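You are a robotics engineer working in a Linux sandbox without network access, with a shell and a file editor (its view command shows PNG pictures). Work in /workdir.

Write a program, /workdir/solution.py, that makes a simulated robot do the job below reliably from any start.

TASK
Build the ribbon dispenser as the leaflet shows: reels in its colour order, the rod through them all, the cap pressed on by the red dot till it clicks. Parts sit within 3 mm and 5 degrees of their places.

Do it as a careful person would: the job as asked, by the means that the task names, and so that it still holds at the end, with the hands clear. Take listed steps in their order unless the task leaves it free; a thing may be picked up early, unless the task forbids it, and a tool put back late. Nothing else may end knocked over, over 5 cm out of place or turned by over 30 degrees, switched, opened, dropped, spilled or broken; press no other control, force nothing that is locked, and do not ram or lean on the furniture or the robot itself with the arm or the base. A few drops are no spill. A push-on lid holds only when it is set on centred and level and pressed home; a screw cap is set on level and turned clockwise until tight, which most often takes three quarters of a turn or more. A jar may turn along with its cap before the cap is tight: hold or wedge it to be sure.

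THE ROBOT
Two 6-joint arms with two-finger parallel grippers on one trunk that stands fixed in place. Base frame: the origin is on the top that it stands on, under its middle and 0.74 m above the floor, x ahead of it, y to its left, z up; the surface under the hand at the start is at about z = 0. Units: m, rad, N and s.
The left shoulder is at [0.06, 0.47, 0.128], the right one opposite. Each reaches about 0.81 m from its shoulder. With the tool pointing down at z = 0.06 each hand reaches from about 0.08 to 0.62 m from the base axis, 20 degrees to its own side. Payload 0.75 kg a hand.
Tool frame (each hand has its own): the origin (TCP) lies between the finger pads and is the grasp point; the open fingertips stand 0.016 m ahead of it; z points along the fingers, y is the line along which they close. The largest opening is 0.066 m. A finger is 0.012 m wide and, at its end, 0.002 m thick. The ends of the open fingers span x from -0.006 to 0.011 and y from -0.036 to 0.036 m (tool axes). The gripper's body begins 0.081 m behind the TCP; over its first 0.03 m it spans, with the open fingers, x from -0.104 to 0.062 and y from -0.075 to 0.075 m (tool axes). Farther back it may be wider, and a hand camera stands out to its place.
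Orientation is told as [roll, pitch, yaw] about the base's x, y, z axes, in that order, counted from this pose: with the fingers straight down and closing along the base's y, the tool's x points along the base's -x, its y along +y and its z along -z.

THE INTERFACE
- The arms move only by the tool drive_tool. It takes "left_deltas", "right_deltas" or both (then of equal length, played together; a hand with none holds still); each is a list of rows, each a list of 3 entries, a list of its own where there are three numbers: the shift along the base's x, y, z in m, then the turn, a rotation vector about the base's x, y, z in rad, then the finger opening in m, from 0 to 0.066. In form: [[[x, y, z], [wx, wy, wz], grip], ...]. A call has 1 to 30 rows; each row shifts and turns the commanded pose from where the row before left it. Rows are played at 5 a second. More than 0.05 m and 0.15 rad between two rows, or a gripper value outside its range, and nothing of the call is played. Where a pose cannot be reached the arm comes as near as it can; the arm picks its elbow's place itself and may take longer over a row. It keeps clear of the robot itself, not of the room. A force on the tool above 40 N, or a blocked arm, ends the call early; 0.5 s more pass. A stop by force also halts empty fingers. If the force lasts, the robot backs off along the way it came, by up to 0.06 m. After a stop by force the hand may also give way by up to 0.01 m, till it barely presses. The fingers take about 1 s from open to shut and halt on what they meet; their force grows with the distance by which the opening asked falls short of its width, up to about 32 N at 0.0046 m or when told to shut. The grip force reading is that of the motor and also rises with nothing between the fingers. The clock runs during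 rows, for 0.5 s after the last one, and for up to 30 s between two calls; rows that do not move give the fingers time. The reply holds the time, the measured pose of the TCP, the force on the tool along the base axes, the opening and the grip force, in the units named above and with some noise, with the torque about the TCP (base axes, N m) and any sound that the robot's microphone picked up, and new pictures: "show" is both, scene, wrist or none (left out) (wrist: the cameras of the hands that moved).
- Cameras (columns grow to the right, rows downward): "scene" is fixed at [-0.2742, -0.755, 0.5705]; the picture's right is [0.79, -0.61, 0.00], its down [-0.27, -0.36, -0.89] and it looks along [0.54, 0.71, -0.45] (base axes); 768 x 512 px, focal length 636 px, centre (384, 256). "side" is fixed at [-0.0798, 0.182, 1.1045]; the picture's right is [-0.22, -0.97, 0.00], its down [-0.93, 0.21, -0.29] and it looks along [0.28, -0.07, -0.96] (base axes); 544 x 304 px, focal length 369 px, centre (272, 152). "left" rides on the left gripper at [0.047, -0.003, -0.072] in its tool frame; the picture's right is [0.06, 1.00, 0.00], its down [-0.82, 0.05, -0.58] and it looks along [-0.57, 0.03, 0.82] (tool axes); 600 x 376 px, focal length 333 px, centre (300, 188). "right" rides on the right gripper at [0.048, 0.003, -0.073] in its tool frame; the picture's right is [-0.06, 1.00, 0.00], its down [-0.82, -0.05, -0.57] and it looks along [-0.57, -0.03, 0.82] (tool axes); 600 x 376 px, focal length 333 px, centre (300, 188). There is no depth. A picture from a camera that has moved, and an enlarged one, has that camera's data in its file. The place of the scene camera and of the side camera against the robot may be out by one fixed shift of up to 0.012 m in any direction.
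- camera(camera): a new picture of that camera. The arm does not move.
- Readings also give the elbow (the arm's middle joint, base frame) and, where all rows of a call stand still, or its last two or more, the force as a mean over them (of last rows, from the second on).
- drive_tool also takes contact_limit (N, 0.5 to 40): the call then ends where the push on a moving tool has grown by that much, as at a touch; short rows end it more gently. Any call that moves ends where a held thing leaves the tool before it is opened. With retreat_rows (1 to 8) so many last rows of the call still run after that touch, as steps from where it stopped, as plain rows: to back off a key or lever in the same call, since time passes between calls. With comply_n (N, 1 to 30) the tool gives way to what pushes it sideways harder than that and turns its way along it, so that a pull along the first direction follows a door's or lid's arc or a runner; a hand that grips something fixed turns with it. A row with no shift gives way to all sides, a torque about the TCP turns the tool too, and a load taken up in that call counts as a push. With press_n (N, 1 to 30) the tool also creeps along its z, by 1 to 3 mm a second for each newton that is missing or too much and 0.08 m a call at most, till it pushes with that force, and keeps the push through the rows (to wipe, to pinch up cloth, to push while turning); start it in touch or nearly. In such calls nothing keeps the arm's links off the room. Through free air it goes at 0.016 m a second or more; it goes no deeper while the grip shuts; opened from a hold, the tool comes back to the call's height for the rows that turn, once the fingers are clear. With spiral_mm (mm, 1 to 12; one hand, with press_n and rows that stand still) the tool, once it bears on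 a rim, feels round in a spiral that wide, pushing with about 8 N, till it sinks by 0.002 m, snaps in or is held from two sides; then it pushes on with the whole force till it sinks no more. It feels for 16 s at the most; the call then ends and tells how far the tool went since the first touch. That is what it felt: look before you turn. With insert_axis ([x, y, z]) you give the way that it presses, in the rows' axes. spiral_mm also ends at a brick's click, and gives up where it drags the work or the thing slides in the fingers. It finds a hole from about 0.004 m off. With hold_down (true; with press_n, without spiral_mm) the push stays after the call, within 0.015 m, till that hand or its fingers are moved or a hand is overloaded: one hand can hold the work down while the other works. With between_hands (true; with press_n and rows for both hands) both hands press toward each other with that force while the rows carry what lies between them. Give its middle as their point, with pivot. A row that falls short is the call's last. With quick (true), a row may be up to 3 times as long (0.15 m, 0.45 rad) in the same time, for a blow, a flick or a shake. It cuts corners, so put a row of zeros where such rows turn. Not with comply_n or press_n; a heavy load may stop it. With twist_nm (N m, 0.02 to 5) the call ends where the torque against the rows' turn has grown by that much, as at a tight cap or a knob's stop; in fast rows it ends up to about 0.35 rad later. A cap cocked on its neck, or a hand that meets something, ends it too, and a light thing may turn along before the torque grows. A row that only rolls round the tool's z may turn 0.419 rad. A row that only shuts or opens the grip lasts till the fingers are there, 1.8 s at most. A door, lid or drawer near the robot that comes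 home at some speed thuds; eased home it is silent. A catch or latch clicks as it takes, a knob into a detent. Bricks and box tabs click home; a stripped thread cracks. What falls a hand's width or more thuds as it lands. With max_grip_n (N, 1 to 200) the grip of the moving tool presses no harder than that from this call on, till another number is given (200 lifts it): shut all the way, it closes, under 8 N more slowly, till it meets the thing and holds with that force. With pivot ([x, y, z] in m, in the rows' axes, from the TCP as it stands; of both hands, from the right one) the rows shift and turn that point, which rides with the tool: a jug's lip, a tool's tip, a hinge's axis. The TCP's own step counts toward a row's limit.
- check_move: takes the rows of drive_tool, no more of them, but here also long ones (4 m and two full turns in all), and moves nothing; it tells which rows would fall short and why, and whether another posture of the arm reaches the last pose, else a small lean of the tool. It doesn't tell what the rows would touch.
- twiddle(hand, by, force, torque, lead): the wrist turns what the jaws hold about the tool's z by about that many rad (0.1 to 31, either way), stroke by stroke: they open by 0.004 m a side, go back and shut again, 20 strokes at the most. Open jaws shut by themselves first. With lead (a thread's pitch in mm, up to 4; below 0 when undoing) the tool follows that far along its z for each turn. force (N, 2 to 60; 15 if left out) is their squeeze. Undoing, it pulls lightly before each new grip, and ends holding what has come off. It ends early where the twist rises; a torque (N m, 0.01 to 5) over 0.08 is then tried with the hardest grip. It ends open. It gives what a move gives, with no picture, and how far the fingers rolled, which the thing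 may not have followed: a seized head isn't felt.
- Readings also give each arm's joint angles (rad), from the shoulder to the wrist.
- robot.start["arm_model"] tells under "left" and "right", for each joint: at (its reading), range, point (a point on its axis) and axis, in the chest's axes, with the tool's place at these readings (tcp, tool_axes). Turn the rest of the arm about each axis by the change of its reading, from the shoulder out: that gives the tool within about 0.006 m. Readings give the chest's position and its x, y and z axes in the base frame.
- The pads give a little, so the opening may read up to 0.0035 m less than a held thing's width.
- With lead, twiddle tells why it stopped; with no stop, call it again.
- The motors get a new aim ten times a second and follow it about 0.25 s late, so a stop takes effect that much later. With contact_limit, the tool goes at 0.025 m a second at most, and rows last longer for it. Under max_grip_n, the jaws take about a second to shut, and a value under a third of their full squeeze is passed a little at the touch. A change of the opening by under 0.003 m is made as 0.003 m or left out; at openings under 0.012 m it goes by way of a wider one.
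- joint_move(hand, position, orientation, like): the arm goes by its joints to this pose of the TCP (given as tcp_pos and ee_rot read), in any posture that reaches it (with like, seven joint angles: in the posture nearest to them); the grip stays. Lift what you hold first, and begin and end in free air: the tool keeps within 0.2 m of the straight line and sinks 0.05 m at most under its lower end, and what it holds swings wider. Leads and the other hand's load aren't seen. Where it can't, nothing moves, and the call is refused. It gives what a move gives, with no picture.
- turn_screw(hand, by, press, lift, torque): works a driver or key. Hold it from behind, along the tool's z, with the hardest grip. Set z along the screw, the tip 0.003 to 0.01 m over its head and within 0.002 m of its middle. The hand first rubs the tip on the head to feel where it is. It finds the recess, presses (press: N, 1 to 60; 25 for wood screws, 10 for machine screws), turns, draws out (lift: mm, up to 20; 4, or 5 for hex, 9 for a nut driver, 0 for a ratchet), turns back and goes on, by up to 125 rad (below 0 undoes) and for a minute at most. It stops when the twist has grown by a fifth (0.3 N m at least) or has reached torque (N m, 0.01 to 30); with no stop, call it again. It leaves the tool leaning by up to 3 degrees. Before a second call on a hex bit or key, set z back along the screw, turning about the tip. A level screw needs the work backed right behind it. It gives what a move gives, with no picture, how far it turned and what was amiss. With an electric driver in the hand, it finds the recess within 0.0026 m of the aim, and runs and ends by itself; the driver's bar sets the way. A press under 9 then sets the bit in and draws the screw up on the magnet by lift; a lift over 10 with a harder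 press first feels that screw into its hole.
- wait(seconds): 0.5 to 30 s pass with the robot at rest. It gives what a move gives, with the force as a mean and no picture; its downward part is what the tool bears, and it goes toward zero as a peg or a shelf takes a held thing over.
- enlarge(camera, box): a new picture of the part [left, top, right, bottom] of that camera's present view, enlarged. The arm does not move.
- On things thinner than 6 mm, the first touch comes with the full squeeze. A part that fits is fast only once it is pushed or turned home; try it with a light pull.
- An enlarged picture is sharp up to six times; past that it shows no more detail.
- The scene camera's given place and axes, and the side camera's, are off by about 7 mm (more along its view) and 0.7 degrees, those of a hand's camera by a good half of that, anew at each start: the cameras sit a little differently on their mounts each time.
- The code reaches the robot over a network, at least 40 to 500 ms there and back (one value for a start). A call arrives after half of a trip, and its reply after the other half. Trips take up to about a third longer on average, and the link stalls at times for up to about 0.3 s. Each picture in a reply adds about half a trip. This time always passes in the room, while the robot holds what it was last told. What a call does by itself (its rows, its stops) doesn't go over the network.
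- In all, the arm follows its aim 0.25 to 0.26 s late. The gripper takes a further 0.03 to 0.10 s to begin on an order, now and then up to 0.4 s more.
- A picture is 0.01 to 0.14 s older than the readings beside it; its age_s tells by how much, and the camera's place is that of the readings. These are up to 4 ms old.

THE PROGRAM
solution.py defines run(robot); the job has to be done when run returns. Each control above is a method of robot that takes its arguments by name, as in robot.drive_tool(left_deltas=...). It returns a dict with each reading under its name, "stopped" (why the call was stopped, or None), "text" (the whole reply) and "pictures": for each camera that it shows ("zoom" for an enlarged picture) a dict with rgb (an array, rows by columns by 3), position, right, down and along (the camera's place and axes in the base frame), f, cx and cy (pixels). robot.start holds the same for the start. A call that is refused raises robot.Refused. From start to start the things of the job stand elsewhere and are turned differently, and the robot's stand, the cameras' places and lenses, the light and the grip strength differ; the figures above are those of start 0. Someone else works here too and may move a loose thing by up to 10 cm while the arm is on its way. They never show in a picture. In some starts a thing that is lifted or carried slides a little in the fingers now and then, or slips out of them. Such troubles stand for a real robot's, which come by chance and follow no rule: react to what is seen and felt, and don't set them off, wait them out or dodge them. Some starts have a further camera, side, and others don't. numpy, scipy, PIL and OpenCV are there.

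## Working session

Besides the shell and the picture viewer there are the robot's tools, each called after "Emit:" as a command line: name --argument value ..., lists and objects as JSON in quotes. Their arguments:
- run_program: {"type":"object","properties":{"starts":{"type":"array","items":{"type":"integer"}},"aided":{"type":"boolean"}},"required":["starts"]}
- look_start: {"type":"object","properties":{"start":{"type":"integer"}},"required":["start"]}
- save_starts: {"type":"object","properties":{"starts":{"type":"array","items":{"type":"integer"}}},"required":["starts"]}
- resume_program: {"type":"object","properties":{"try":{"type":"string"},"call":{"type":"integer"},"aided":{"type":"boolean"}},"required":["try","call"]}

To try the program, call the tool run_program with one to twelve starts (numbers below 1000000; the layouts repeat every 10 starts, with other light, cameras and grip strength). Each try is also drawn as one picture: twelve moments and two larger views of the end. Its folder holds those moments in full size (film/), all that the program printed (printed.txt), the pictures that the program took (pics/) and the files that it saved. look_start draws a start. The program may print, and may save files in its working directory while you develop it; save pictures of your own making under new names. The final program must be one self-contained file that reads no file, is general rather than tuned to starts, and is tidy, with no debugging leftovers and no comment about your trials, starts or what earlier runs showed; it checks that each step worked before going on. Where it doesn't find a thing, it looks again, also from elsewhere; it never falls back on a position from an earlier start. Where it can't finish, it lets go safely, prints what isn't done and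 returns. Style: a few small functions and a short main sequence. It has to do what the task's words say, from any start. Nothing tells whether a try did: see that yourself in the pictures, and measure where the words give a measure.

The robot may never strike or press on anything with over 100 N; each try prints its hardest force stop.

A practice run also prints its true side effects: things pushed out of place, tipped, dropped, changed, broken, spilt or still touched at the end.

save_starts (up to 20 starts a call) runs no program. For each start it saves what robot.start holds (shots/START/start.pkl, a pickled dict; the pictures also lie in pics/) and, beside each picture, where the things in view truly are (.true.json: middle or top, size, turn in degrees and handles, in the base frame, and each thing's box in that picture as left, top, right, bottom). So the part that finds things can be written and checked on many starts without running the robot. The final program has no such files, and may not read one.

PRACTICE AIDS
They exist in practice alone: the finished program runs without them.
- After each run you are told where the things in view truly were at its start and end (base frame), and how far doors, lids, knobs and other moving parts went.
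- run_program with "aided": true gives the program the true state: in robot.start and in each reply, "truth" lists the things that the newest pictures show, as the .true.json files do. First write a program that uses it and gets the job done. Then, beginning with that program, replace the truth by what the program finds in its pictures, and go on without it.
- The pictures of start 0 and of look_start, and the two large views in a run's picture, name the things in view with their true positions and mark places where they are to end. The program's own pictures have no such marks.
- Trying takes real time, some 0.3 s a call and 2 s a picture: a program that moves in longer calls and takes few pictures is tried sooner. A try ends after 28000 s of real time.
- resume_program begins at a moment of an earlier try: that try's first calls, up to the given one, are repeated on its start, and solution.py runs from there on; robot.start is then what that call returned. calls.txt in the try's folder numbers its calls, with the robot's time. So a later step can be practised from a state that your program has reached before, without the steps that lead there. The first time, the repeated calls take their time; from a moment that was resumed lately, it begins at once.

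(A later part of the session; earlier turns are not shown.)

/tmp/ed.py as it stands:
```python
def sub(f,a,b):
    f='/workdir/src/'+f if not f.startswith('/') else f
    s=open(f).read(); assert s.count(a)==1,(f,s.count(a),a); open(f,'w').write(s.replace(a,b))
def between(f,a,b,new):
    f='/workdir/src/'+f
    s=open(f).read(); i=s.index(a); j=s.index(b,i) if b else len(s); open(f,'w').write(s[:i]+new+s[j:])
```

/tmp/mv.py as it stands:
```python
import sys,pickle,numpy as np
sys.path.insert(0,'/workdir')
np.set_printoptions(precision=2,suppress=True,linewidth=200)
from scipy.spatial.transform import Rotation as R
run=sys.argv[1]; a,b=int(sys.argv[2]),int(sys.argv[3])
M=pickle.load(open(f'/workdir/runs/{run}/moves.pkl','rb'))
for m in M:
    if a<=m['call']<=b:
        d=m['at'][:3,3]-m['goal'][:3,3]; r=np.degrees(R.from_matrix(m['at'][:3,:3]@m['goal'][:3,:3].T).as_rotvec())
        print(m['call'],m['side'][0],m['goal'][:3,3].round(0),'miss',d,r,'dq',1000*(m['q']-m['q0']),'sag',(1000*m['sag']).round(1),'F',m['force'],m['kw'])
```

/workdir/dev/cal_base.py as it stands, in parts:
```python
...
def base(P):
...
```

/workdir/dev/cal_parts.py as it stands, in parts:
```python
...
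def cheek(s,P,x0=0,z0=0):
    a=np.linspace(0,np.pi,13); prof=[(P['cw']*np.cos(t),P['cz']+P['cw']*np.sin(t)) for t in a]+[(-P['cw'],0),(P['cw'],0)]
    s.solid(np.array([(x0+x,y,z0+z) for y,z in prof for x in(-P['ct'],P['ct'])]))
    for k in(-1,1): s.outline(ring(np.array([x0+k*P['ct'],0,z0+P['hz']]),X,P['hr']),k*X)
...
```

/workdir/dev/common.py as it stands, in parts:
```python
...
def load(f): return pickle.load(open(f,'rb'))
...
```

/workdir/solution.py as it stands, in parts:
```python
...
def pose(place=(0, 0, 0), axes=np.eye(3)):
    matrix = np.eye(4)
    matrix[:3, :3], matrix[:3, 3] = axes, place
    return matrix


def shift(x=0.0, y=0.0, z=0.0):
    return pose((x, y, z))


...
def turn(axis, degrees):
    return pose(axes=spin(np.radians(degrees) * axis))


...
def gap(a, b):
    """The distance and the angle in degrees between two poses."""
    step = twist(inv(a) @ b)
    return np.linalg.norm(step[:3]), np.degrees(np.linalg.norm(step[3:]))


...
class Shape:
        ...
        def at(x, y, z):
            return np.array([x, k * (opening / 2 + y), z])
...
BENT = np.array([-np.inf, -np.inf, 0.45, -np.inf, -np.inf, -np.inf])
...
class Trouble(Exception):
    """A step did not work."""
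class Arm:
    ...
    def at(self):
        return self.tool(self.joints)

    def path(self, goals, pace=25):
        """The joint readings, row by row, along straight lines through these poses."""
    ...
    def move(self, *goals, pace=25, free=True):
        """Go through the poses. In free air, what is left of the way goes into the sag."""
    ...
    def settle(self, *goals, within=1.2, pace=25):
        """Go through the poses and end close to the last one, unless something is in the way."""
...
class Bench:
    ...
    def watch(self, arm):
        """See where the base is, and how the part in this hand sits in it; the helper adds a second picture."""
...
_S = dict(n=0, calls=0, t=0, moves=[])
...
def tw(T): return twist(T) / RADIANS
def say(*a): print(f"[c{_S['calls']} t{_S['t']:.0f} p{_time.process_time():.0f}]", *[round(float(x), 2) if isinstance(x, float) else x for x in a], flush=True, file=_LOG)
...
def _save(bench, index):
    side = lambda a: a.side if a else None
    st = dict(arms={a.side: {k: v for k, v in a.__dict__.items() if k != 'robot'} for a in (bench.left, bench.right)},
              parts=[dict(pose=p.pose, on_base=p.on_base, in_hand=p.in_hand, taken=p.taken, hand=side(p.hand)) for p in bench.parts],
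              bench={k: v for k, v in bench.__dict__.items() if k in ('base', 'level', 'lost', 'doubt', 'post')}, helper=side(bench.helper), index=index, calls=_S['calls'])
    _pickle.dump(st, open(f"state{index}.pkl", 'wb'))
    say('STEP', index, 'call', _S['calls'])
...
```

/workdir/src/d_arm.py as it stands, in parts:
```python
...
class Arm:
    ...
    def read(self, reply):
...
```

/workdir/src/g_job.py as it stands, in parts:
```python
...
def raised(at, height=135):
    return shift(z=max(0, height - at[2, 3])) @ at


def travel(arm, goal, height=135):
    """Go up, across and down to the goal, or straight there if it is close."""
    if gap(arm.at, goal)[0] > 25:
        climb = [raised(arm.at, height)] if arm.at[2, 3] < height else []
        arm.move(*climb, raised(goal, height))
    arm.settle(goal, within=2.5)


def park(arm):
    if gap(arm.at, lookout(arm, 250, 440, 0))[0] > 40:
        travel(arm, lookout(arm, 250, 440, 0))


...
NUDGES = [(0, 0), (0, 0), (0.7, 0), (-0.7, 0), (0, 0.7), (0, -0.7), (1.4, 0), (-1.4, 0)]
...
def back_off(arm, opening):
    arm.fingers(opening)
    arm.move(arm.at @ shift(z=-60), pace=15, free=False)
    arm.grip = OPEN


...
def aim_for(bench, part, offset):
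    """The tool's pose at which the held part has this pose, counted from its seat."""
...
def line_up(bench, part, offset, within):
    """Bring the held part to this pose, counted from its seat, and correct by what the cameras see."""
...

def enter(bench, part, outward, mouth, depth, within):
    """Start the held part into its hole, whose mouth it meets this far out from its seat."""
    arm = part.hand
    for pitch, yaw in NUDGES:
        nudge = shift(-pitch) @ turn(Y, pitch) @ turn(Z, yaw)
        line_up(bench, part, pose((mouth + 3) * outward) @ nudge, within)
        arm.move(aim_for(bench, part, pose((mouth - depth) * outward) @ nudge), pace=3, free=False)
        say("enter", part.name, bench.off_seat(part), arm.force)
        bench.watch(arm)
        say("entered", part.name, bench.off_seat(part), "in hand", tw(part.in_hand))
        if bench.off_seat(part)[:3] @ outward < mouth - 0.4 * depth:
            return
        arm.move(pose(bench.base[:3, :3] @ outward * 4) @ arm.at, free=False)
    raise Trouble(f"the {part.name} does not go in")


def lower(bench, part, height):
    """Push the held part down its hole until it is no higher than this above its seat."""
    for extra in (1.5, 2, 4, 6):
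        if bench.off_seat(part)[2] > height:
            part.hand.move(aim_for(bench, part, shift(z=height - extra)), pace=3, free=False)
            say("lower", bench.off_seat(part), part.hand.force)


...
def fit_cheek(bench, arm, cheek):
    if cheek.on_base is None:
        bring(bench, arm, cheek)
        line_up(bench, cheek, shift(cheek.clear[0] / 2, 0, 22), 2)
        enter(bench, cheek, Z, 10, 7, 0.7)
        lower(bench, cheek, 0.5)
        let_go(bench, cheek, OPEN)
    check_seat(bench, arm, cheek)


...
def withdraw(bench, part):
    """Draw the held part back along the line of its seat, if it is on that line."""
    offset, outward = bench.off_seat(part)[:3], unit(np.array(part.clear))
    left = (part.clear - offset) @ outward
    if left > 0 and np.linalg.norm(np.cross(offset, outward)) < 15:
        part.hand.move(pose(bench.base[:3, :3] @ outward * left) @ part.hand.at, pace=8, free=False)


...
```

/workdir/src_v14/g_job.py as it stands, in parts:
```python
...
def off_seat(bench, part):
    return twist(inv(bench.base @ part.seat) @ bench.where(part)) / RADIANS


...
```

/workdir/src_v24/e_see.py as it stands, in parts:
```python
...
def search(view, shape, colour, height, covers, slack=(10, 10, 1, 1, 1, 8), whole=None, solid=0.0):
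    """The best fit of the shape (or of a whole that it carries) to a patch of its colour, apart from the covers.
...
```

```bash
cd /workdir; python /tmp/mv.py 038_start3218 150 192 | cut -c1-210
```

```text
150 r [134.  90.  57.] miss [ 0.46 -0.07 -0.73] [-0.06 -0.13 -0.07] dq [ -3.19  -2.85  10.24  11.5  -10.53 -26.07] sag [  4.  -13.5 -20.7  -8.7  10.8  12.4] F [ 1.1  5.9 -0.9] {'pace': 12}
151 r [134.  90.  57.] miss [-0.74 -0.37 -0.44] [-0.13  0.12  0.15] dq [ 0.19 -0.5  -0.34  6.36  3.76 -5.8 ] sag [  4.  -13.8 -20.7 -10.1   9.5  14. ] F [ 0.8  4.7 -1.1] {}
152 r [134.  90.  57.] miss [-0.44  0.53  0.29] [ 0.17  0.11 -0.24] dq [ 0.45 -1.13  0.86 -1.69 -6.09  7.36] sag [  4.  -13.5 -20.7 -10.7  11.2  11.9] F [ 1.3  7.4 -0.7] {}
153 r [134.  90.  57.] miss [-0.24 -0.17  0.27] [-0.09 -0.03  0.26] dq [-0.71  0.58 -2.32 -0.56  6.99 -8.63] sag [  4.  -13.5 -19.9 -11.    9.4  14.1] F [-0.2  3.6 -1.5] {}
155 r [134.  91.  58.] miss [ 0.19 -0.16 -1.94] [ 0.01 -0.02 -0.06] dq [ -2.21  -8.36  28.88  15.4  -42.65  -5.78] sag [  4.1 -14.5 -21.7 -11.2  12.3  14.3] F [ 1.4  2.8 -3. ] {'pace': 12}
156 r [134.  91.  58.] miss [0.07 1.21 1.07] [-0.02  0.09  0.05] dq [ -0.16   1.08 -12.76   0.8   12.75  -0.03] sag [  4.1 -16.  -17.1 -11.2   8.8  14.3] F [ 1.5  6.9 -0.7] {}
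157 r [134.  91.  58.] miss [ 0.58  0.02 -0.03] [ 0.04 -0.11 -0.27] dq [ 0.62 -3.54 10.31 -5.72 -9.59  7.27] sag [  4.1 -15.7 -17.7  -9.   10.2  14.3] F [ 2.   8.8 -1.1] {}
159 r [134.  91.  48.] miss [0.94 1.22 7.92] [ 0.61  0.22 -0.51] dq [ -1.07   1.71   7.05   7.55 -17.57  -3.27] sag [  4.1 -15.7 -17.7  -9.   10.2  14.3] F [0.2 2.5 1.1] {'pace': 3, 'free': False}
161 r [135.  92.  60.] miss [-0.13  0.46  0.1 ] [-0.08  0.09 -0.  ] dq [-0.03 -3.06 -9.74 -1.25 14.31  3.46] sag [  4.1 -15.7 -17.7  -9.   10.2  14.3] F [ 3.4 12.3 -0.9] {'free': False}
162 r [135.  88.  58.] miss [0.34 0.72 5.74] [ 0.53  0.18 -0.35] dq [  4.69   5.72 -37.21 -38.68  73.2   31.88] sag [  4.8 -11.  -17.  -10.6   9.3  12.2] F [1.5 4.2 1. ] {'pace': 12}
163 r [135.  88.  58.] miss [0.44 1.13 5.35] [ 0.7   0.   -0.27] dq [ 0.66  0.06  1.95 -1.93 -5.4  -1.08] sag [  5.1  -6.4 -17.2 -11.2  11.   10.5] F [-0.9 -1.8 -0.3] {}
164 r [135.  88.  58.] miss [0.35 1.13 5.25] [ 0.73 -0.1  -0.08] dq [ 0.38 -0.18  0.74 -0.62 -1.06 -3.04] sag [  5.2  -1.6 -17.2 -11.6  13.4  10.4] F [-0.7 -1.8 -0.1] {}
165 r [135.  88.  58.] miss [0.13 0.72 5.33] [ 0.48 -0.05 -0.38] dq [ 1.02  0.42 -2.17 -3.61  5.21  8.87] sag [  5.2   2.9 -16.8 -10.1  13.1  10.4] F [-1.6 -6.8  1.9] {}
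166 r [135.  88.  58.] miss [-0.07  0.73  5.13] [ 0.45  0.04 -0.22] dq [-0.6   0.83 -0.81  3.36  1.34 -4.59] sag [  5.2   7.1 -15.9 -10.3  12.1   8.2] F [-2.2 -9.5  0. ] {}
167 r [135.  88.  58.] miss [-0.35  1.43  4.75] [ 0.73 -0.1   0.09] dq [ 0.67  0.17  2.26  1.16 -6.99 -6.73] sag [  5.2  11.1 -16.2 -10.3  14.6   9.3] F [-0.8 -3.   5.4] {}
168 r [135.  88.  58.] miss [-0.26  1.74  4.64] [0.45 0.03 0.29] dq [-1.14  4.33 -8.37  2.64  9.92 -4.35] sag [  5.3  13.  -12.2 -12.5  12.2  12.7] F [ 0.1  5.5 12.4] {}
169 r [135.  88.  58.] miss [ -0.53  -3.15 -12.47] [-1.41  0.05  0.08] dq [ 1.39 22.22 13.7  -8.31 -4.95  7.78] sag [  5.3   3.7 -15.2 -10.4  12.3  12.1] F [1.  5.3 1.1] {}
171 r [136.  80.  57.] miss [ -1.2   -2.83 -11.12] [-1.41  0.15  0.18] dq [-13.56 -41.36  82.91  53.3  -72.39 -42.83] sag [  4.5  -5.2 -16.3  -8.9  10.1  11.7] F [-1.3 -0.3 -3.3] {'pace': 12}
172 r [136.  80.  57.] miss [ 0.31 -0.97 -4.57] [-0.43  0.25 -0.  ] dq [ -3.85 -10.48  -0.65   8.08  -4.64  -5.28] sag [  5.5  -9.  -17.2 -11.5  10.2  14. ] F [ 0.3  1.3 -2.8] {}
173 r [136.  80.  57.] miss [-0.61 -0.89 -2.97] [-0.47  0.19 -0.02] dq [ 2.42 -2.31 -2.04 -3.91  4.1   5.57] sag [  5.4 -11.5 -17.  -12.1  10.2  13.5] F [ 0.7  5.1 -1.1] {}
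174 r [136.  80.  57.] miss [-0.2  -0.49 -2.66] [-0.25  0.04 -0.11] dq [ 0.32 -1.25  2.02 -2.42 -5.49  1.97] sag [  5.4 -13.5 -17.  -11.4  11.   12. ] F [ 2.4 12.  -0.2] {}
175 r [136.  80.  57.] miss [-0.41 -0.8  -1.67] [-0.33  0.12 -0.01] dq [-0.43 -1.39 -1.53  1.7   5.05 -2.12] sag [  5.3 -14.7 -17.1 -11.6   9.3  11.6] F [ 1.3  6.6 -1.2] {}
176 r [136.  80.  57.] miss [-0.11 -0.7  -0.96] [-0.3   0.02  0.06] dq [-0.12 -0.83 -1.05 -1.7   1.15 -0.51] sag [  5.3 -15.6 -17.1 -11.6   7.   11.4] F [ 2.1  4.9 -2.5] {}
177 r [136.  80.  57.] miss [-0.51 -0.11  0.05] [-0.14  0.06  0.18] dq [ 0.24 -0.81 -1.38  2.67 -0.04 -3.07] sag [  5.3 -16.  -15.9 -12.4   4.7  11.4] F [ 1.   6.4 -0.5] {}
179 r [136.  76.  57.] miss [-0.19  0.64  0.22] [ 0.36 -0.15  0.09] dq [  1.8  -16.89  31.7   -4.7  -30.96   5.17] sag [  4.9 -15.3 -17.7 -12.6   9.   12.8] F [ 1.3  6.7 -2.4] {'pace': 12}
180 r [136.  76.  57.] miss [-0.11 -0.36  0.69] [-0.04  0.02  0.04] dq [-0.99 -0.25 -3.25 -0.33 10.82  2.3 ] sag [  4.9 -14.4 -17.8 -12.6   7.8  13. ] F [-0.3 -1.6 -3.2] {}
181 r [136.  76.  57.] miss [-0.31 -0.36  0.79] [-0.04  0.01  0.21] dq [-0.05  0.   -0.37  1.43  0.91 -3.76] sag [  4.9 -13.5 -17.8 -12.6   6.2  13. ] F [-0.5 -1.3 -2.7] {}
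182 r [136.  76.  57.] miss [0.29 0.04 0.9 ] [ 0.1  -0.05 -0.23] dq [ 0.41 -0.49  1.11 -4.42 -4.69  9.95] sag [  4.9 -12.4 -17.8 -11.2   6.9  10.1] F [-0.5  3.9 -1.7] {}
183 r [136.  76.  57.] miss [-0.11 -0.46  0.79] [-0.1  -0.    0.15] dq [-0.54  0.62 -1.62  3.15  5.74 -8.23] sag [  4.9 -11.7 -17.5 -11.3   4.7  11.3] F [-1.  -4.1 -3.4] {}
184 r [136.  76.  57.] miss [-0.3  -0.56 -0.11] [-0.04  0.01  0.15] dq [ 0.2   0.42  2.83  1.31 -4.07 -1.16] sag [  4.9 -11.1 -18.5 -11.3   4.6  13.2] F [-0.4 -4.7 -2.9] {}
186 r [137.  74.  47.] miss [0.06 1.18 3.91] [ 0.52 -0.11 -0.23] dq [ -0.26  -0.27  24.91  -0.69 -36.89   7.39] sag [  4.9 -11.1 -18.5 -11.3   4.6  13.2] F [2.4 8.2 0.7] {'pace': 3, 'free': False}
188 r [136.  74.  43.] miss [0.17 0.2  2.8 ] [ 0.21 -0.2  -0.27] dq [ -2.64   0.4   22.07  18.07 -33.24 -18.33] sag [  4.9 -11.1 -18.5 -11.3   4.6  13.2] F [ 0.7  0.3 -0.4] {'pace': 3, 'free': False}
189 r [136.  74.  43.] miss [-0.32  0.3   3.  ] [ 0.29 -0.08  0.06] dq [ -0.85   0.65   0.53   7.82  -0.56 -11.34] sag [  4.9 -11.1 -18.5 -11.3   4.6  13.2] F [-1.8 -3.8 -2.4] {'pace': 3, 'free': False}
190 r [136.  74.  41.] miss [0.2  0.81 4.52] [ 0.5  -0.18  0.1 ] dq [-0.54  0.88  1.35  0.79 -5.83 -3.09] sag [  4.9 -11.1 -18.5 -11.3   4.6  13.2] F [ 0.6  4.1 -0.4] {'pace': 3, 'free': False}
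191 r [136.  74.  39.] miss [-0.08  1.03  5.23] [ 0.81 -0.04 -0.11] dq [ -0.04   0.17   6.42   6.04 -11.6   -1.71] sag [  4.9 -11.1 -18.5 -11.3   4.6  13.2] F [-1.  -3.1 -0.3] {'pace': 3, 'free': False}
```

```bash
cd /workdir; cat > /tmp/ent.py <<'E'
import sys,re,glob,numpy as np
def vec(s): return np.array([float(x) for x in s.split()])
rows=[]
for f in sorted(glob.glob('/workdir/runs/03[3-9]_*/log.txt')+glob.glob('/workdir/runs/04*_*/log.txt')):
    step=None; out={}
    for l in open(f):
        m=re.search(r'STEP (\d+)',l)
        if m: step=int(m[1])
        m=re.search(r'line up (.*?) \[(.*?)\] \[(.*?)\]',l)
        if m: off,miss=vec(m[2]),vec(m[3])
        m=re.search(r'\] enter (.*?) \[(.*?)\]',l)
        if m and step in (0,1):
            e=vec(m[2]); out.setdefault(step,[]).append(f"({off[0]+miss[0]:+.1f},{miss[1]:+.1f})>({e[0]:+.1f},{e[1]:+.1f},z{e[2]:.1f})")
    print(f.split('/')[-2][4:], '|'.join(' '.join(out.get(k,[])) for k in (0,1)))
E
python /tmp/ent.py | cut -c1-260 | tail -62
```

```text
start104 (-0.6,-0.3)>(-0.3,+0.3,z5.2)|(-0.4,+0.4)>(-0.3,+0.6,z4.3)
start106 (-0.2,-0.1)>(+0.1,+0.1,z4.6)|(+0.3,+0.1)>(+0.8,-0.0,z3.7)
start108 (-0.3,-0.3)>(+0.5,-0.5,z3.5)|(-0.1,-0.3)>(+0.2,-0.1,z3.4)
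start110 (-0.9,-0.7)>(-0.0,+0.7,z6.7)|(-0.3,+0.4)>(-0.5,-0.4,z2.9)
start111 (+0.1,-0.0)>(-0.1,-0.8,z4.3)|(+0.1,+0.3)>(+0.3,-0.9,z2.3)
start112 (+0.2,-0.6)>(+0.6,+0.7,z2.8)|(-0.5,-0.2)>(+0.4,-0.1,z3.9)
start115 (-0.6,-0.3)>(+0.3,-1.0,z4.4)|(+0.6,+0.4)>(-0.2,+0.5,z3.9)
start117 (-0.7,-0.8)>(+0.2,+0.1,z1.3)|(-0.3,-0.3)>(-0.6,+0.1,z4.1)
start118 (-0.8,+0.3)>(+0.4,+0.4,z5.3)|(+0.3,+0.5)>(+0.6,+0.2,z2.7)
start119 (-0.1,+0.1)>(+0.4,-0.3,z4.2)|(+0.0,+0.3)>(+0.5,-0.3,z4.5)
start128 (-1.3,+0.0)>(-0.5,+0.3,z4.3)|(+0.2,+0.3)>(+0.2,+0.1,z3.0)
start213 (+0.0,-0.2)>(+0.8,-0.4,z4.8)|(-0.1,-0.3)>(+0.7,-0.4,z3.6)
start111 (-0.4,-0.0)>(+0.5,+0.0,z2.3)|(+0.1,-0.2)>(+0.5,+0.2,z3.5)
start112 (+0.2,-0.1)>(-0.7,-0.1,z7.6) (-0.3,-0.3)>(-0.3,+0.5,z5.2)|(+0.2,-0.4)>(-0.3,+0.0,z5.9)
start115 (-0.0,-0.7)>(+0.3,+0.4,z3.4)|(-0.2,-0.2)>(-0.2,+0.0,z4.5)
start122 (+0.3,-0.3)>(+0.2,-0.8,z3.3)|(+0.7,-0.9)>(+0.9,-0.3,z1.9)
start123 (-0.2,-0.2)>(-0.1,-0.1,z3.5)|(+0.1,-0.5)>(+0.8,-0.7,z3.4)
start124 (-0.1,+0.1)>(+0.6,-0.3,z4.3)|(+0.1,+0.1)>(+0.5,-0.2,z3.0)
start127 |
start128 (+0.3,+0.5)>(-0.1,+0.8,z4.5)|(+0.3,+0.6)>(+0.4,-0.6,z4.1)
start138 (-0.9,+0.3)>(-0.0,+0.0,z3.3)|(+0.4,-0.8)>(+0.2,+0.0,z4.3)
start213 (-0.5,-0.3)>(+0.5,-0.6,z3.5)|(-0.1,-0.8)>(+0.2,-0.3,z3.4)
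start0 |
start1 |
start2 |
start3 |
start4 |
start5 |
start10 (-1.1,-0.8)>(-0.3,+0.3,z5.7)|(-0.2,-0.2)>(+0.1,-0.6,z3.9)
start127 (-0.9,-0.2)>(+0.8,-0.4,z2.6)|(+0.5,-0.1)>(+0.3,-1.1,z2.9)
start6 (-0.5,-0.3)>(-0.1,+0.5,z8.8) (-0.5,-0.4)>(-0.1,-0.2,z4.3)|(+0.1,-0.6)>(-1.8,-0.5,z9.5) (+0.1,-0.2)>(-1.4,+0.7,z7.5) (+0.2,-0.1)>(-0.3,-0.2,z2.3)
start7 |
start8 (-0.3,-0.0)>(+0.5,-0.2,z4.4)|(-0.3,-0.2)>(+0.2,-0.5,z2.5)
start9 (-0.2,-0.1)>(-0.5,-0.1,z3.4)|(-0.4,+0.3)>(+0.1,-0.2,z2.2)
start300 (-0.7,+0.2)>(-0.3,+0.9,z3.0)|(+0.3,-0.1)>(-1.0,+0.7,z7.4) (+0.2,-0.6)>(+0.0,+0.0,z4.4)
start301 (-0.9,-0.5)>(+0.5,+0.1,z5.7)|(+0.3,-0.5)>(-0.5,+0.4,z5.2)
start302 (-0.0,-0.3)>(+1.0,+0.7,z3.9)|(-0.7,-0.5)>(+0.3,+0.1,z4.6)
start303 (+0.1,-0.1)>(+0.1,-0.2,z3.3)|(-0.1,-0.2)>(+0.5,+0.1,z2.3)
start304 (-0.6,-0.6)>(-0.4,-0.1,z3.2)|(-0.2,-0.4)>(-0.2,-0.2,z3.8)
start305 (-0.3,-0.1)>(+0.5,-0.7,z3.3)|(-0.3,+0.2)>(+0.2,-0.2,z3.0)
start306 (-1.6,-0.7)>(+0.4,+0.4,z2.9)|(-0.2,-0.4)>(+0.6,-0.9,z4.2)
start307 (-0.8,-0.4)>(-0.2,-0.0,z3.8)|(-0.2,-0.1)>(-0.0,-0.3,z3.5)
start308 (-0.8,+0.1)>(+0.0,+0.4,z1.7)|(-0.2,+0.2)>(-0.6,-0.3,z2.7)
start309 (-0.9,-0.1)>(-1.0,+0.1,z9.5) (-1.2,-0.0)>(-0.7,-0.1,z9.3) (-1.7,+0.6)>(-1.7,+0.5,z9.8) (-0.9,-0.0)>(+1.5,+0.2,z1.6)|(+0.3,+0.2)>(+0.4,-0.1,z2.1)
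start1016 (-0.4,-0.4)>(-0.6,-0.0,z7.4) (-0.9,-0.2)>(+0.6,+0.3,z3.9)|(+0.1,+0.0)>(-0.8,+0.3,z3.9)
start2117 (+0.1,-0.0)>(+0.6,-0.6,z4.3)|(+0.1,+0.0)>(+0.7,-0.6,z3.8)
start3218 (-0.3,-0.4)>(-1.1,+0.4,z9.9) (+0.1,-0.8)>(-1.5,+0.1,z9.6) (-1.2,+0.5)>(-0.9,+1.1,z10.4) (-0.4,-0.1)>(+1.0,-0.4,z8.0) (-0.7,+0.3)>(-1.1,+0.9,z10.2) (-0.6,-0.2)>(-0.6,+0.5,z9.3) (-1.3,+0.7)>(-2.3,+1.2,z10.9) (-1.0,-0.6)>(+0.3,+0.3,z6.9)|(-0.5,-0.2)>(-0
start410 (-0.9,+0.3)>(-0.4,+0.2,z3.8)|(-0.2,+0.4)>(-0.2,-0.2,z4.0)
start4319 (-0.3,-0.4)>(-1.7,+0.4,z9.8) (-0.4,-0.3)>(-0.4,+0.1,z3.0)|(-0.0,-0.2)>(-0.4,-0.2,z2.5)
start511 (+0.0,-0.4)>(+0.1,+0.6,z3.5)|(-0.2,+0.4)>(-0.2,-0.3,z3.2)
start5425 (+0.4,+0.1)>(+1.1,-1.9,z4.1)|(-0.1,-0.5)>(-0.4,+0.8,z3.9)
start612 (-0.3,-0.7)>(+0.2,+0.3,z4.0)|(+0.1,-0.2)>(-0.4,-0.2,z4.7)
start6538 (-0.8,-0.1)>(-0.9,-0.3,z9.1) (-0.5,+0.1)>(-1.3,+0.7,z10.0) (-1.1,+0.2)>(-0.5,+0.1,z5.6)|(+0.5,-0.0)>(-0.3,+0.0,z3.6)
start713 (-0.2,-0.8)>(+0.4,-0.4,z3.1)|(-0.4,+0.2)>(+0.1,-0.5,z2.8)
start814 (-0.1,-0.0)>(+0.2,+0.9,z3.5)|(+0.3,+0.0)>(+0.3,-0.2,z4.5)
start915 (+0.1,-0.3)>(-0.2,+0.4,z4.4)|(-0.0,-0.2)>(-0.2,+0.9,z3.9)
```

```bash
cd /workdir; cat > /tmp/bs.py <<'E'
import sys,glob,pickle,numpy as np,re
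np.set_printoptions(precision=0,suppress=True,linewidth=200)
for d in sorted(sum((glob.glob(f'/workdir/runs/{r}_*') for r in sys.argv[1:]),[])):
    L=[]
    for k in range(1,10):
        try: L.append(pickle.load(open(f'{d}/state{k}.pkl','rb'))['bench']['level'])
        except Exception as e: break
    log=open(d+'/log.txt').read()
    steps=re.split(r'STEP \d+',log)[1:]
    n=[len(re.findall(r'\] enter ',s)) for s in steps]
    first=pickle.load(open(d+'/n004.pkl','rb'))['bodies'][0]['pose']
    P=np.array([first[:2,3]]+[l[:2,3] for l in L])
    print(d.split('/')[-1].ljust(14),np.linalg.norm(np.diff(P,axis=0),axis=1),'total',np.linalg.norm(P[-1]-P[0]).round(),'tries',n)
E
python /tmp/bs.py 037 038
```

```text
037_start300   [6. 1. 2. 1. 0. 0. 1. 1. 3.] total 6.0 tries [1, 2, 1, 1, 1, 1, 1, 1, 1, 1]
037_start301   [5. 0. 1. 0. 1. 0. 1. 2. 1.] total 3.0 tries [1, 1, 1, 1, 2, 1, 1, 1, 1, 1]
037_start302   [4. 2. 3. 0. 0. 1. 3. 0. 1.] total 8.0 tries [1, 1, 1, 1, 1, 1, 1, 1, 1, 1]
037_start303   [11.  1.  7.  2.  0.  0.  2.  0.  1.] total 12.0 tries [1, 1, 1, 1, 1, 1, 1, 1, 1, 1]
037_start304   [3. 1. 7. 0. 0. 0. 1. 1. 1.] total 12.0 tries [1, 1, 1, 1, 1, 1, 1, 1, 1, 1]
037_start305   [3. 1. 4. 0. 0. 0. 2. 0. 0.] total 6.0 tries [1, 1, 1, 1, 1, 1, 1, 1, 1, 3]
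037_start306   [5. 1. 5. 1. 1. 0. 1. 1. 1.] total 10.0 tries [1, 1, 1, 1, 1, 1, 1, 1, 1, 1]
037_start307   [4. 1. 5. 0. 1. 0. 2. 1. 3.] total 6.0 tries [1, 1, 1, 1, 1, 1, 1, 1, 1, 1]
037_start308   [1. 3. 7. 0. 0. 0. 1. 1. 1.] total 10.0 tries [1, 1, 1, 1, 1, 1, 1, 1, 1, 1]
037_start309   [14.  1.  4.  1.  1.  0.  2.  1.  1.] total 17.0 tries [4, 1, 1, 1, 1, 1, 1, 1, 1, 1]
038_start1016  [5. 1. 4. 1. 1. 0. 2. 0. 3.] total 12.0 tries [2, 1, 1, 1, 1, 1, 1, 1, 1, 1]
038_start2117  [5. 1. 6. 0. 1. 1. 3. 1. 4.] total 8.0 tries [1, 1, 1, 1, 1, 1, 1, 1, 1, 1]
038_start3218  [29.  1.  5.  0.  0.  0.  1.  1.  1.] total 33.0 tries [8, 1, 1, 1, 1, 1, 1, 1, 1, 2]
038_start410   [5. 2. 1. 0. 1. 0. 1. 1. 2.] total 5.0 tries [1, 1, 1, 1, 1, 1, 1, 1, 1, 2]
038_start4319  [6. 0. 5. 0. 0. 1. 1. 0. 1.] total 10.0 tries [2, 1, 1, 1, 1, 1, 1, 1, 1, 1]
038_start511   [4. 1. 2. 1.] total 7.0 tries [1, 1, 1, 2, 2]
038_start5425  [2. 1. 6. 0. 0. 0. 2. 1. 0.] total 6.0 tries [1, 1, 1, 1, 1, 1, 1, 1, 1, 1]
038_start612   [5. 1. 4. 0. 0. 0. 2. 0. 1.] total 9.0 tries [1, 1, 1, 1, 1, 1, 1, 1, 1, 2]
038_start6538  [5. 2. 8. 1. 0. 0. 4. 1. 2.] total 15.0 tries [3, 1, 1, 1, 1, 1, 1, 1, 1, 1]
038_start713   [10.  5.  9.  0.  0.  0.  3.  0.  1.] total 12.0 tries [1, 1, 1, 1, 1, 1, 2, 1, 1, 3]
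038_start814   [4. 3. 6. 0. 0. 0. 3. 0. 1.] total 13.0 tries [1, 1, 1, 1, 1, 1, 1, 1, 1, 1]
038_start915   [5. 0. 4. 0. 0. 1. 2. 0. 0.] total 7.0 tries [1, 1, 1, 1, 1, 1, 1, 1, 1, 1]
```

```bash
cd /workdir; ls runs/038_start3218 | grep -v "^n[0-9]"; ls runs/038_start3218/film; python -c "
from PIL import Image
im=Image.open('runs/038_start3218/film.png'); print(im.size)"
```

```text
calls.txt
film
film.png
log.txt
moves.pkl
pics
printed.txt
solution.py
state0.pkl
state1.pkl
state2.pkl
state3.pkl
state4.pkl
state5.pkl
state6.pkl
state7.pkl
state8.pkl
state9.pkl
00_0s.png
01_36s.png
02_62s.png
03_103s.png
04_148s.png
05_186s.png
06_259s.png
07_329s.png
08_460s.png
09_637s.png
10_708s.png
11_827s.png
(1280, 1000)
```

View /workdir/runs/038_start3218/film.png

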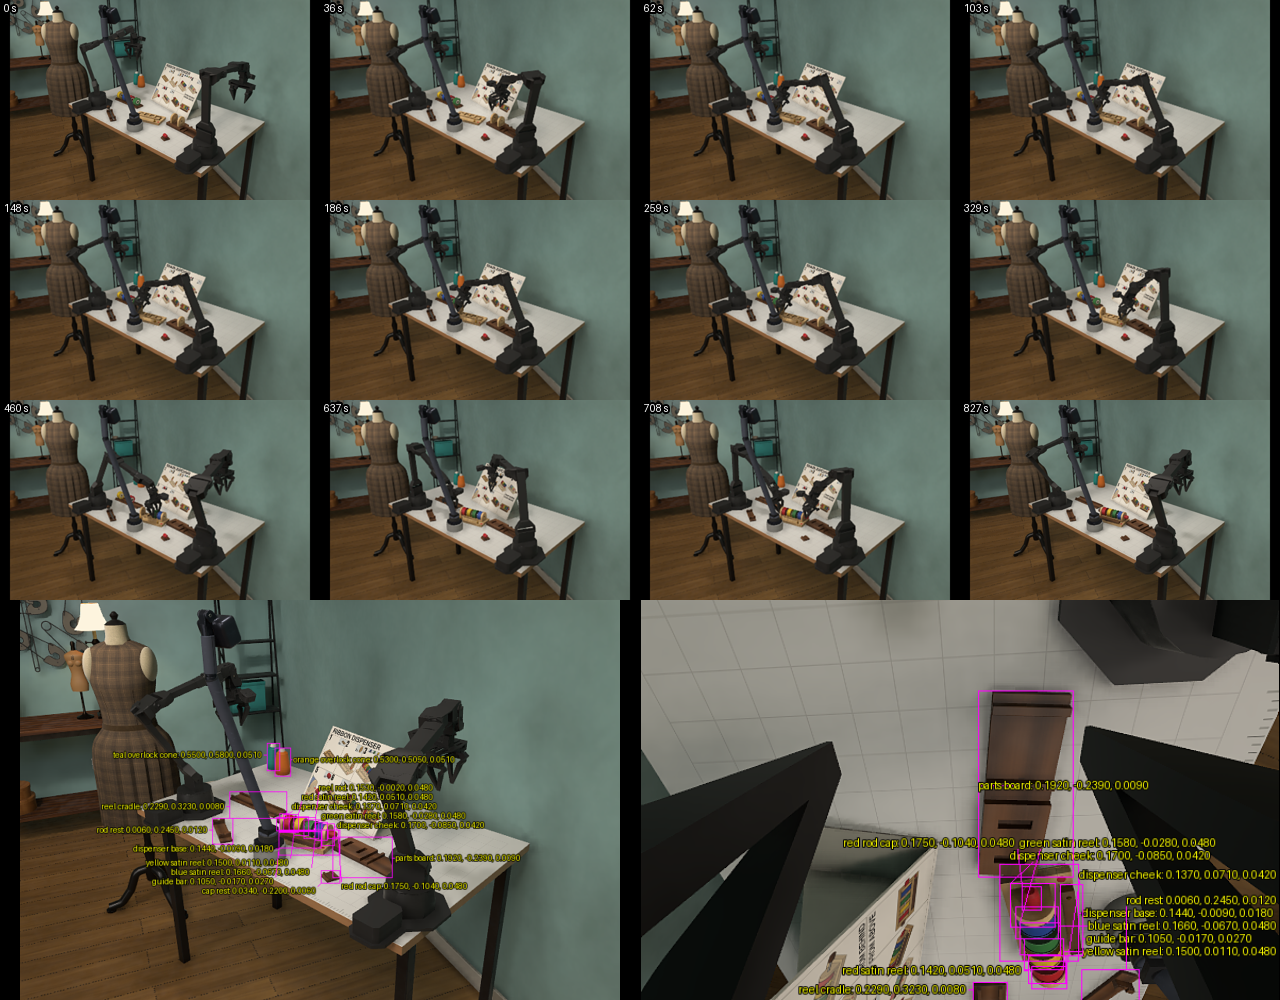

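```bash
cd /workdir; cat > /tmp/el.py <<'E'
import glob,pickle,numpy as np
v=[]
for f in glob.glob('/workdir/runs/03[78]_*/moves.pkl'):
    M=pickle.load(open(f,'rb'))
    m=min(M,key=lambda m:m['q'][2]); v.append((round(m['q'][2],2),f.split('/')[-2],m['side'],m['call'],m['goal'][:3,3].round()))
for x in sorted(v,key=lambda x:x[0])[:10]: print(x)
E
python /tmp/el.py; cat dev/build.sh; cat /tmp/ed.py; cat dev/reachtest.py | head -30
```

```text
(np.float64(0.52), '038_start4319', 'right', 27, array([235., 141., 135.]))
(np.float64(0.52), '037_start309', 'right', 27, array([235., 140., 135.]))
(np.float64(0.54), '038_start511', 'left', 184, array([182., -75.,  82.]))
(np.float64(0.54), '038_start1016', 'right', 28, array([190., 146., 135.]))
(np.float64(0.58), '037_start306', 'right', 29, array([189., 146., 135.]))
(np.float64(0.59), '037_start303', 'left', 153, array([197., -77., 118.]))
(np.float64(0.7), '037_start301', 'left', 117, array([ 182., -140.,  135.]))
(np.float64(0.71), '037_start305', 'right', 239, array([334., -43., 205.]))
(np.float64(0.76), '038_start5425', 'right', 228, array([333., -44., 204.]))
(np.float64(0.78), '038_start915', 'right', 219, array([334., -43., 205.]))
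#!/bin/bash
cd /workdir; cat src/[a-y]_*.py > solution.py
if [ "$1" != final ]; then cat dev/z_debug.py >> solution.py
else sed -i -E '/^\s*((for view in views|if [^:]*): )?(say|note)\(/d' solution.py; grep -nE '\b(say|note|tw)\(' solution.py; fi
python3 -c "import ast;ast.parse(open('solution.py').read())" && wc -l solution.py
def sub(f,a,b):
    f='/workdir/src/'+f if not f.startswith('/') else f
    s=open(f).read(); assert s.count(a)==1,(f,s.count(a),a); open(f,'w').write(s.replace(a,b))
def between(f,a,b,new):
    f='/workdir/src/'+f
    s=open(f).read(); i=s.index(a); j=s.index(b,i) if b else len(s); open(f,'w').write(s[:i]+new+s[j:])
def run(robot):
    import glob
    robot=_Spy(robot); bench=Bench(robot); rng=np.random.default_rng(SEED); U=rng.uniform
    errs=[_pickle.load(open(f,'rb')) for f in sorted(glob.glob('/workdir/runs/02[13]_*/moves.pkl'))]
    global say
    said=[]
    def say(*a): said.append(a)
    def flat(x,y,z,yaw): return shift(x,y,z)@turn(Z,yaw)
    def far(T,arm): return np.linalg.norm((T[:3,3]-arm.pivots[0])[:2])
    for k in range(40):
        M=errs[rng.integers(len(errs))]
        for arm in (bench.left,bench.right):
            m=[m for m in M if m['side']==arm.side and m['at'][2,3]<80][-1]; arm.errors,arm.sag=m['err'],m['sag']
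        while True:
            by=U(-95,70); base=flat(U(138,215),by,0,U(-122,-57))
            board=flat(U(175,320),by-U(200,320),0,U(-124,-57)); cradle=flat(U(165,320),by+U(180,325),0,U(-120,-58))
            P=[board@shift(x,0,49) for x in (-95,-35)]+[cradle@shift(x,0,38) for x in (-90,-30,30,90)]
            P+=[flat(U(0,115),U(165,260),24,U(-122,-58))@shift(-81.5),flat(U(-10,145),U(-330,-170),20,U(-125,-55)),board@shift(65,0,24)]
            A=[bench.right]*2+[bench.left]*5+[bench.right]*2
            if min(far(T@shift(52*(i==6)),a) for i,(T,a) in enumerate(zip(P,A)))>148: break
        bench.base=base; out=[]
        order=rng.permutation(4); P[2:6]=[P[2+i] for i in order]
        for part,T,arm in zip(bench.parts,P,A):
            part.pose=T; said.clear()
            try:
                choose_hold(bench,arm,part); s=said[-1]
                if (s[1],s[2],s[3])!=part.holds[0] or s[5]!=10: out.append(f'{part.name[:3]} d{far(T,arm):.0f} l{s[2]} r{s[3]} m{s[5]}')
            except Trouble:
                out.append(f'FAIL {part.name} {tw(T).round()[[0,1,5]]} d{far(T,arm):.0f} '+str([a[1][28:120] for a in said[-2:]]))
        for arm,x in ((bench.left,-119),(bench.right,123)):
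```

```bash
cd /workdir; python - <<'E'
exec(open('/tmp/ed.py').read())
between('g_job.py','def travel(arm, goal','def park','''def eased(arm, at):
    """The pose itself or, if that would stretch the arm out, the same one leaning toward the shoulder."""
    for goal in (at @ turn(Y, -lean) for lean in (0, 8, 16, 24)):
        with suppress(Trouble):
            if np.all(arm.path([goal])[-1] > BENT):
                return goal
    return at


def travel(arm, goal, height=135):
    """Go up, across and down to the goal, or straight there if it is close."""
    if gap(arm.at, goal)[0] > 25:
        corners = [arm.at, goal] if arm.at[2, 3] < height else [goal]
        arm.move(*(eased(arm, raised(corner, height)) for corner in corners))
    arm.settle(eased(arm, goal), within=2.5)


''')
sub('g_job.py','arm.move(arm.at @ shift(z=-60), pace=15, free=False)','arm.move(eased(arm, arm.at @ shift(z=-60)), pace=15, free=False)')
sub('g_job.py','''        part.hand.move(pose(bench.base[:3, :3] @ outward * left) @ part.hand.at, pace=8, free=False)''','''        goal = pose(bench.base[:3, :3] @ outward * left) @ part.hand.at
        part.hand.move(eased(part.hand, goal), pace=8, free=False)''')
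between('g_job.py','def enter(','def lower','''def enter(bench, part, outward, mouth, depth, within, sway=0):
    """Start the held part into its hole, whose mouth it meets this far out from its seat.
    With a sway, it comes from one side and bears on a guide that stands at the other side of the hole."""
    arm = part.hand
    for pitch, yaw in NUDGES:
        nudge = shift(-pitch) @ turn(Y, pitch) @ turn(Z, yaw)
        line_up(bench, part, pose((mouth + 3) * outward - sway * X) @ nudge, within)
        outs = (mouth + 2, mouth - depth) if sway else (mouth - depth,)
        arm.move(*(aim_for(bench, part, pose(out * outward + sway * X) @ nudge) for out in outs), pace=3, free=False)
        say("enter", part.name, bench.off_seat(part), arm.force)
        bench.watch(arm)
        say("entered", part.name, bench.off_seat(part), "in hand", tw(part.in_hand))
        if bench.off_seat(part)[:3] @ outward < mouth - 0.4 * depth:
            return
        arm.move(pose(bench.base[:3, :3] @ outward * 4) @ arm.at, free=False)
    raise Trouble(f"the {part.name} does not go in")


''')
sub('g_job.py','''        line_up(bench, cheek, shift(cheek.clear[0] / 2, 0, 22), 2)
        enter(bench, cheek, Z, 10, 7, 0.7)''','''        line_up(bench, cheek, shift(cheek.clear[0], 0, 22), 2)
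        enter(bench, cheek, Z, 10, 7, 0.7, sway=-cheek.clear[0] / 2)''')
E
cat > dev/t_limit.py <<'E'
_p2 = persist
def persist(bench, step, arm, part):
    if _S.get('step', -1) + 1 >= LIMIT:
        _save(bench, LIMIT); return False
    return _p2(bench, step, arm, part)
E
dev/build.sh; cat dev/t_limit.py >> solution.py; echo "LIMIT = 2" >> solution.py
```

```text
1447 solution.py
```

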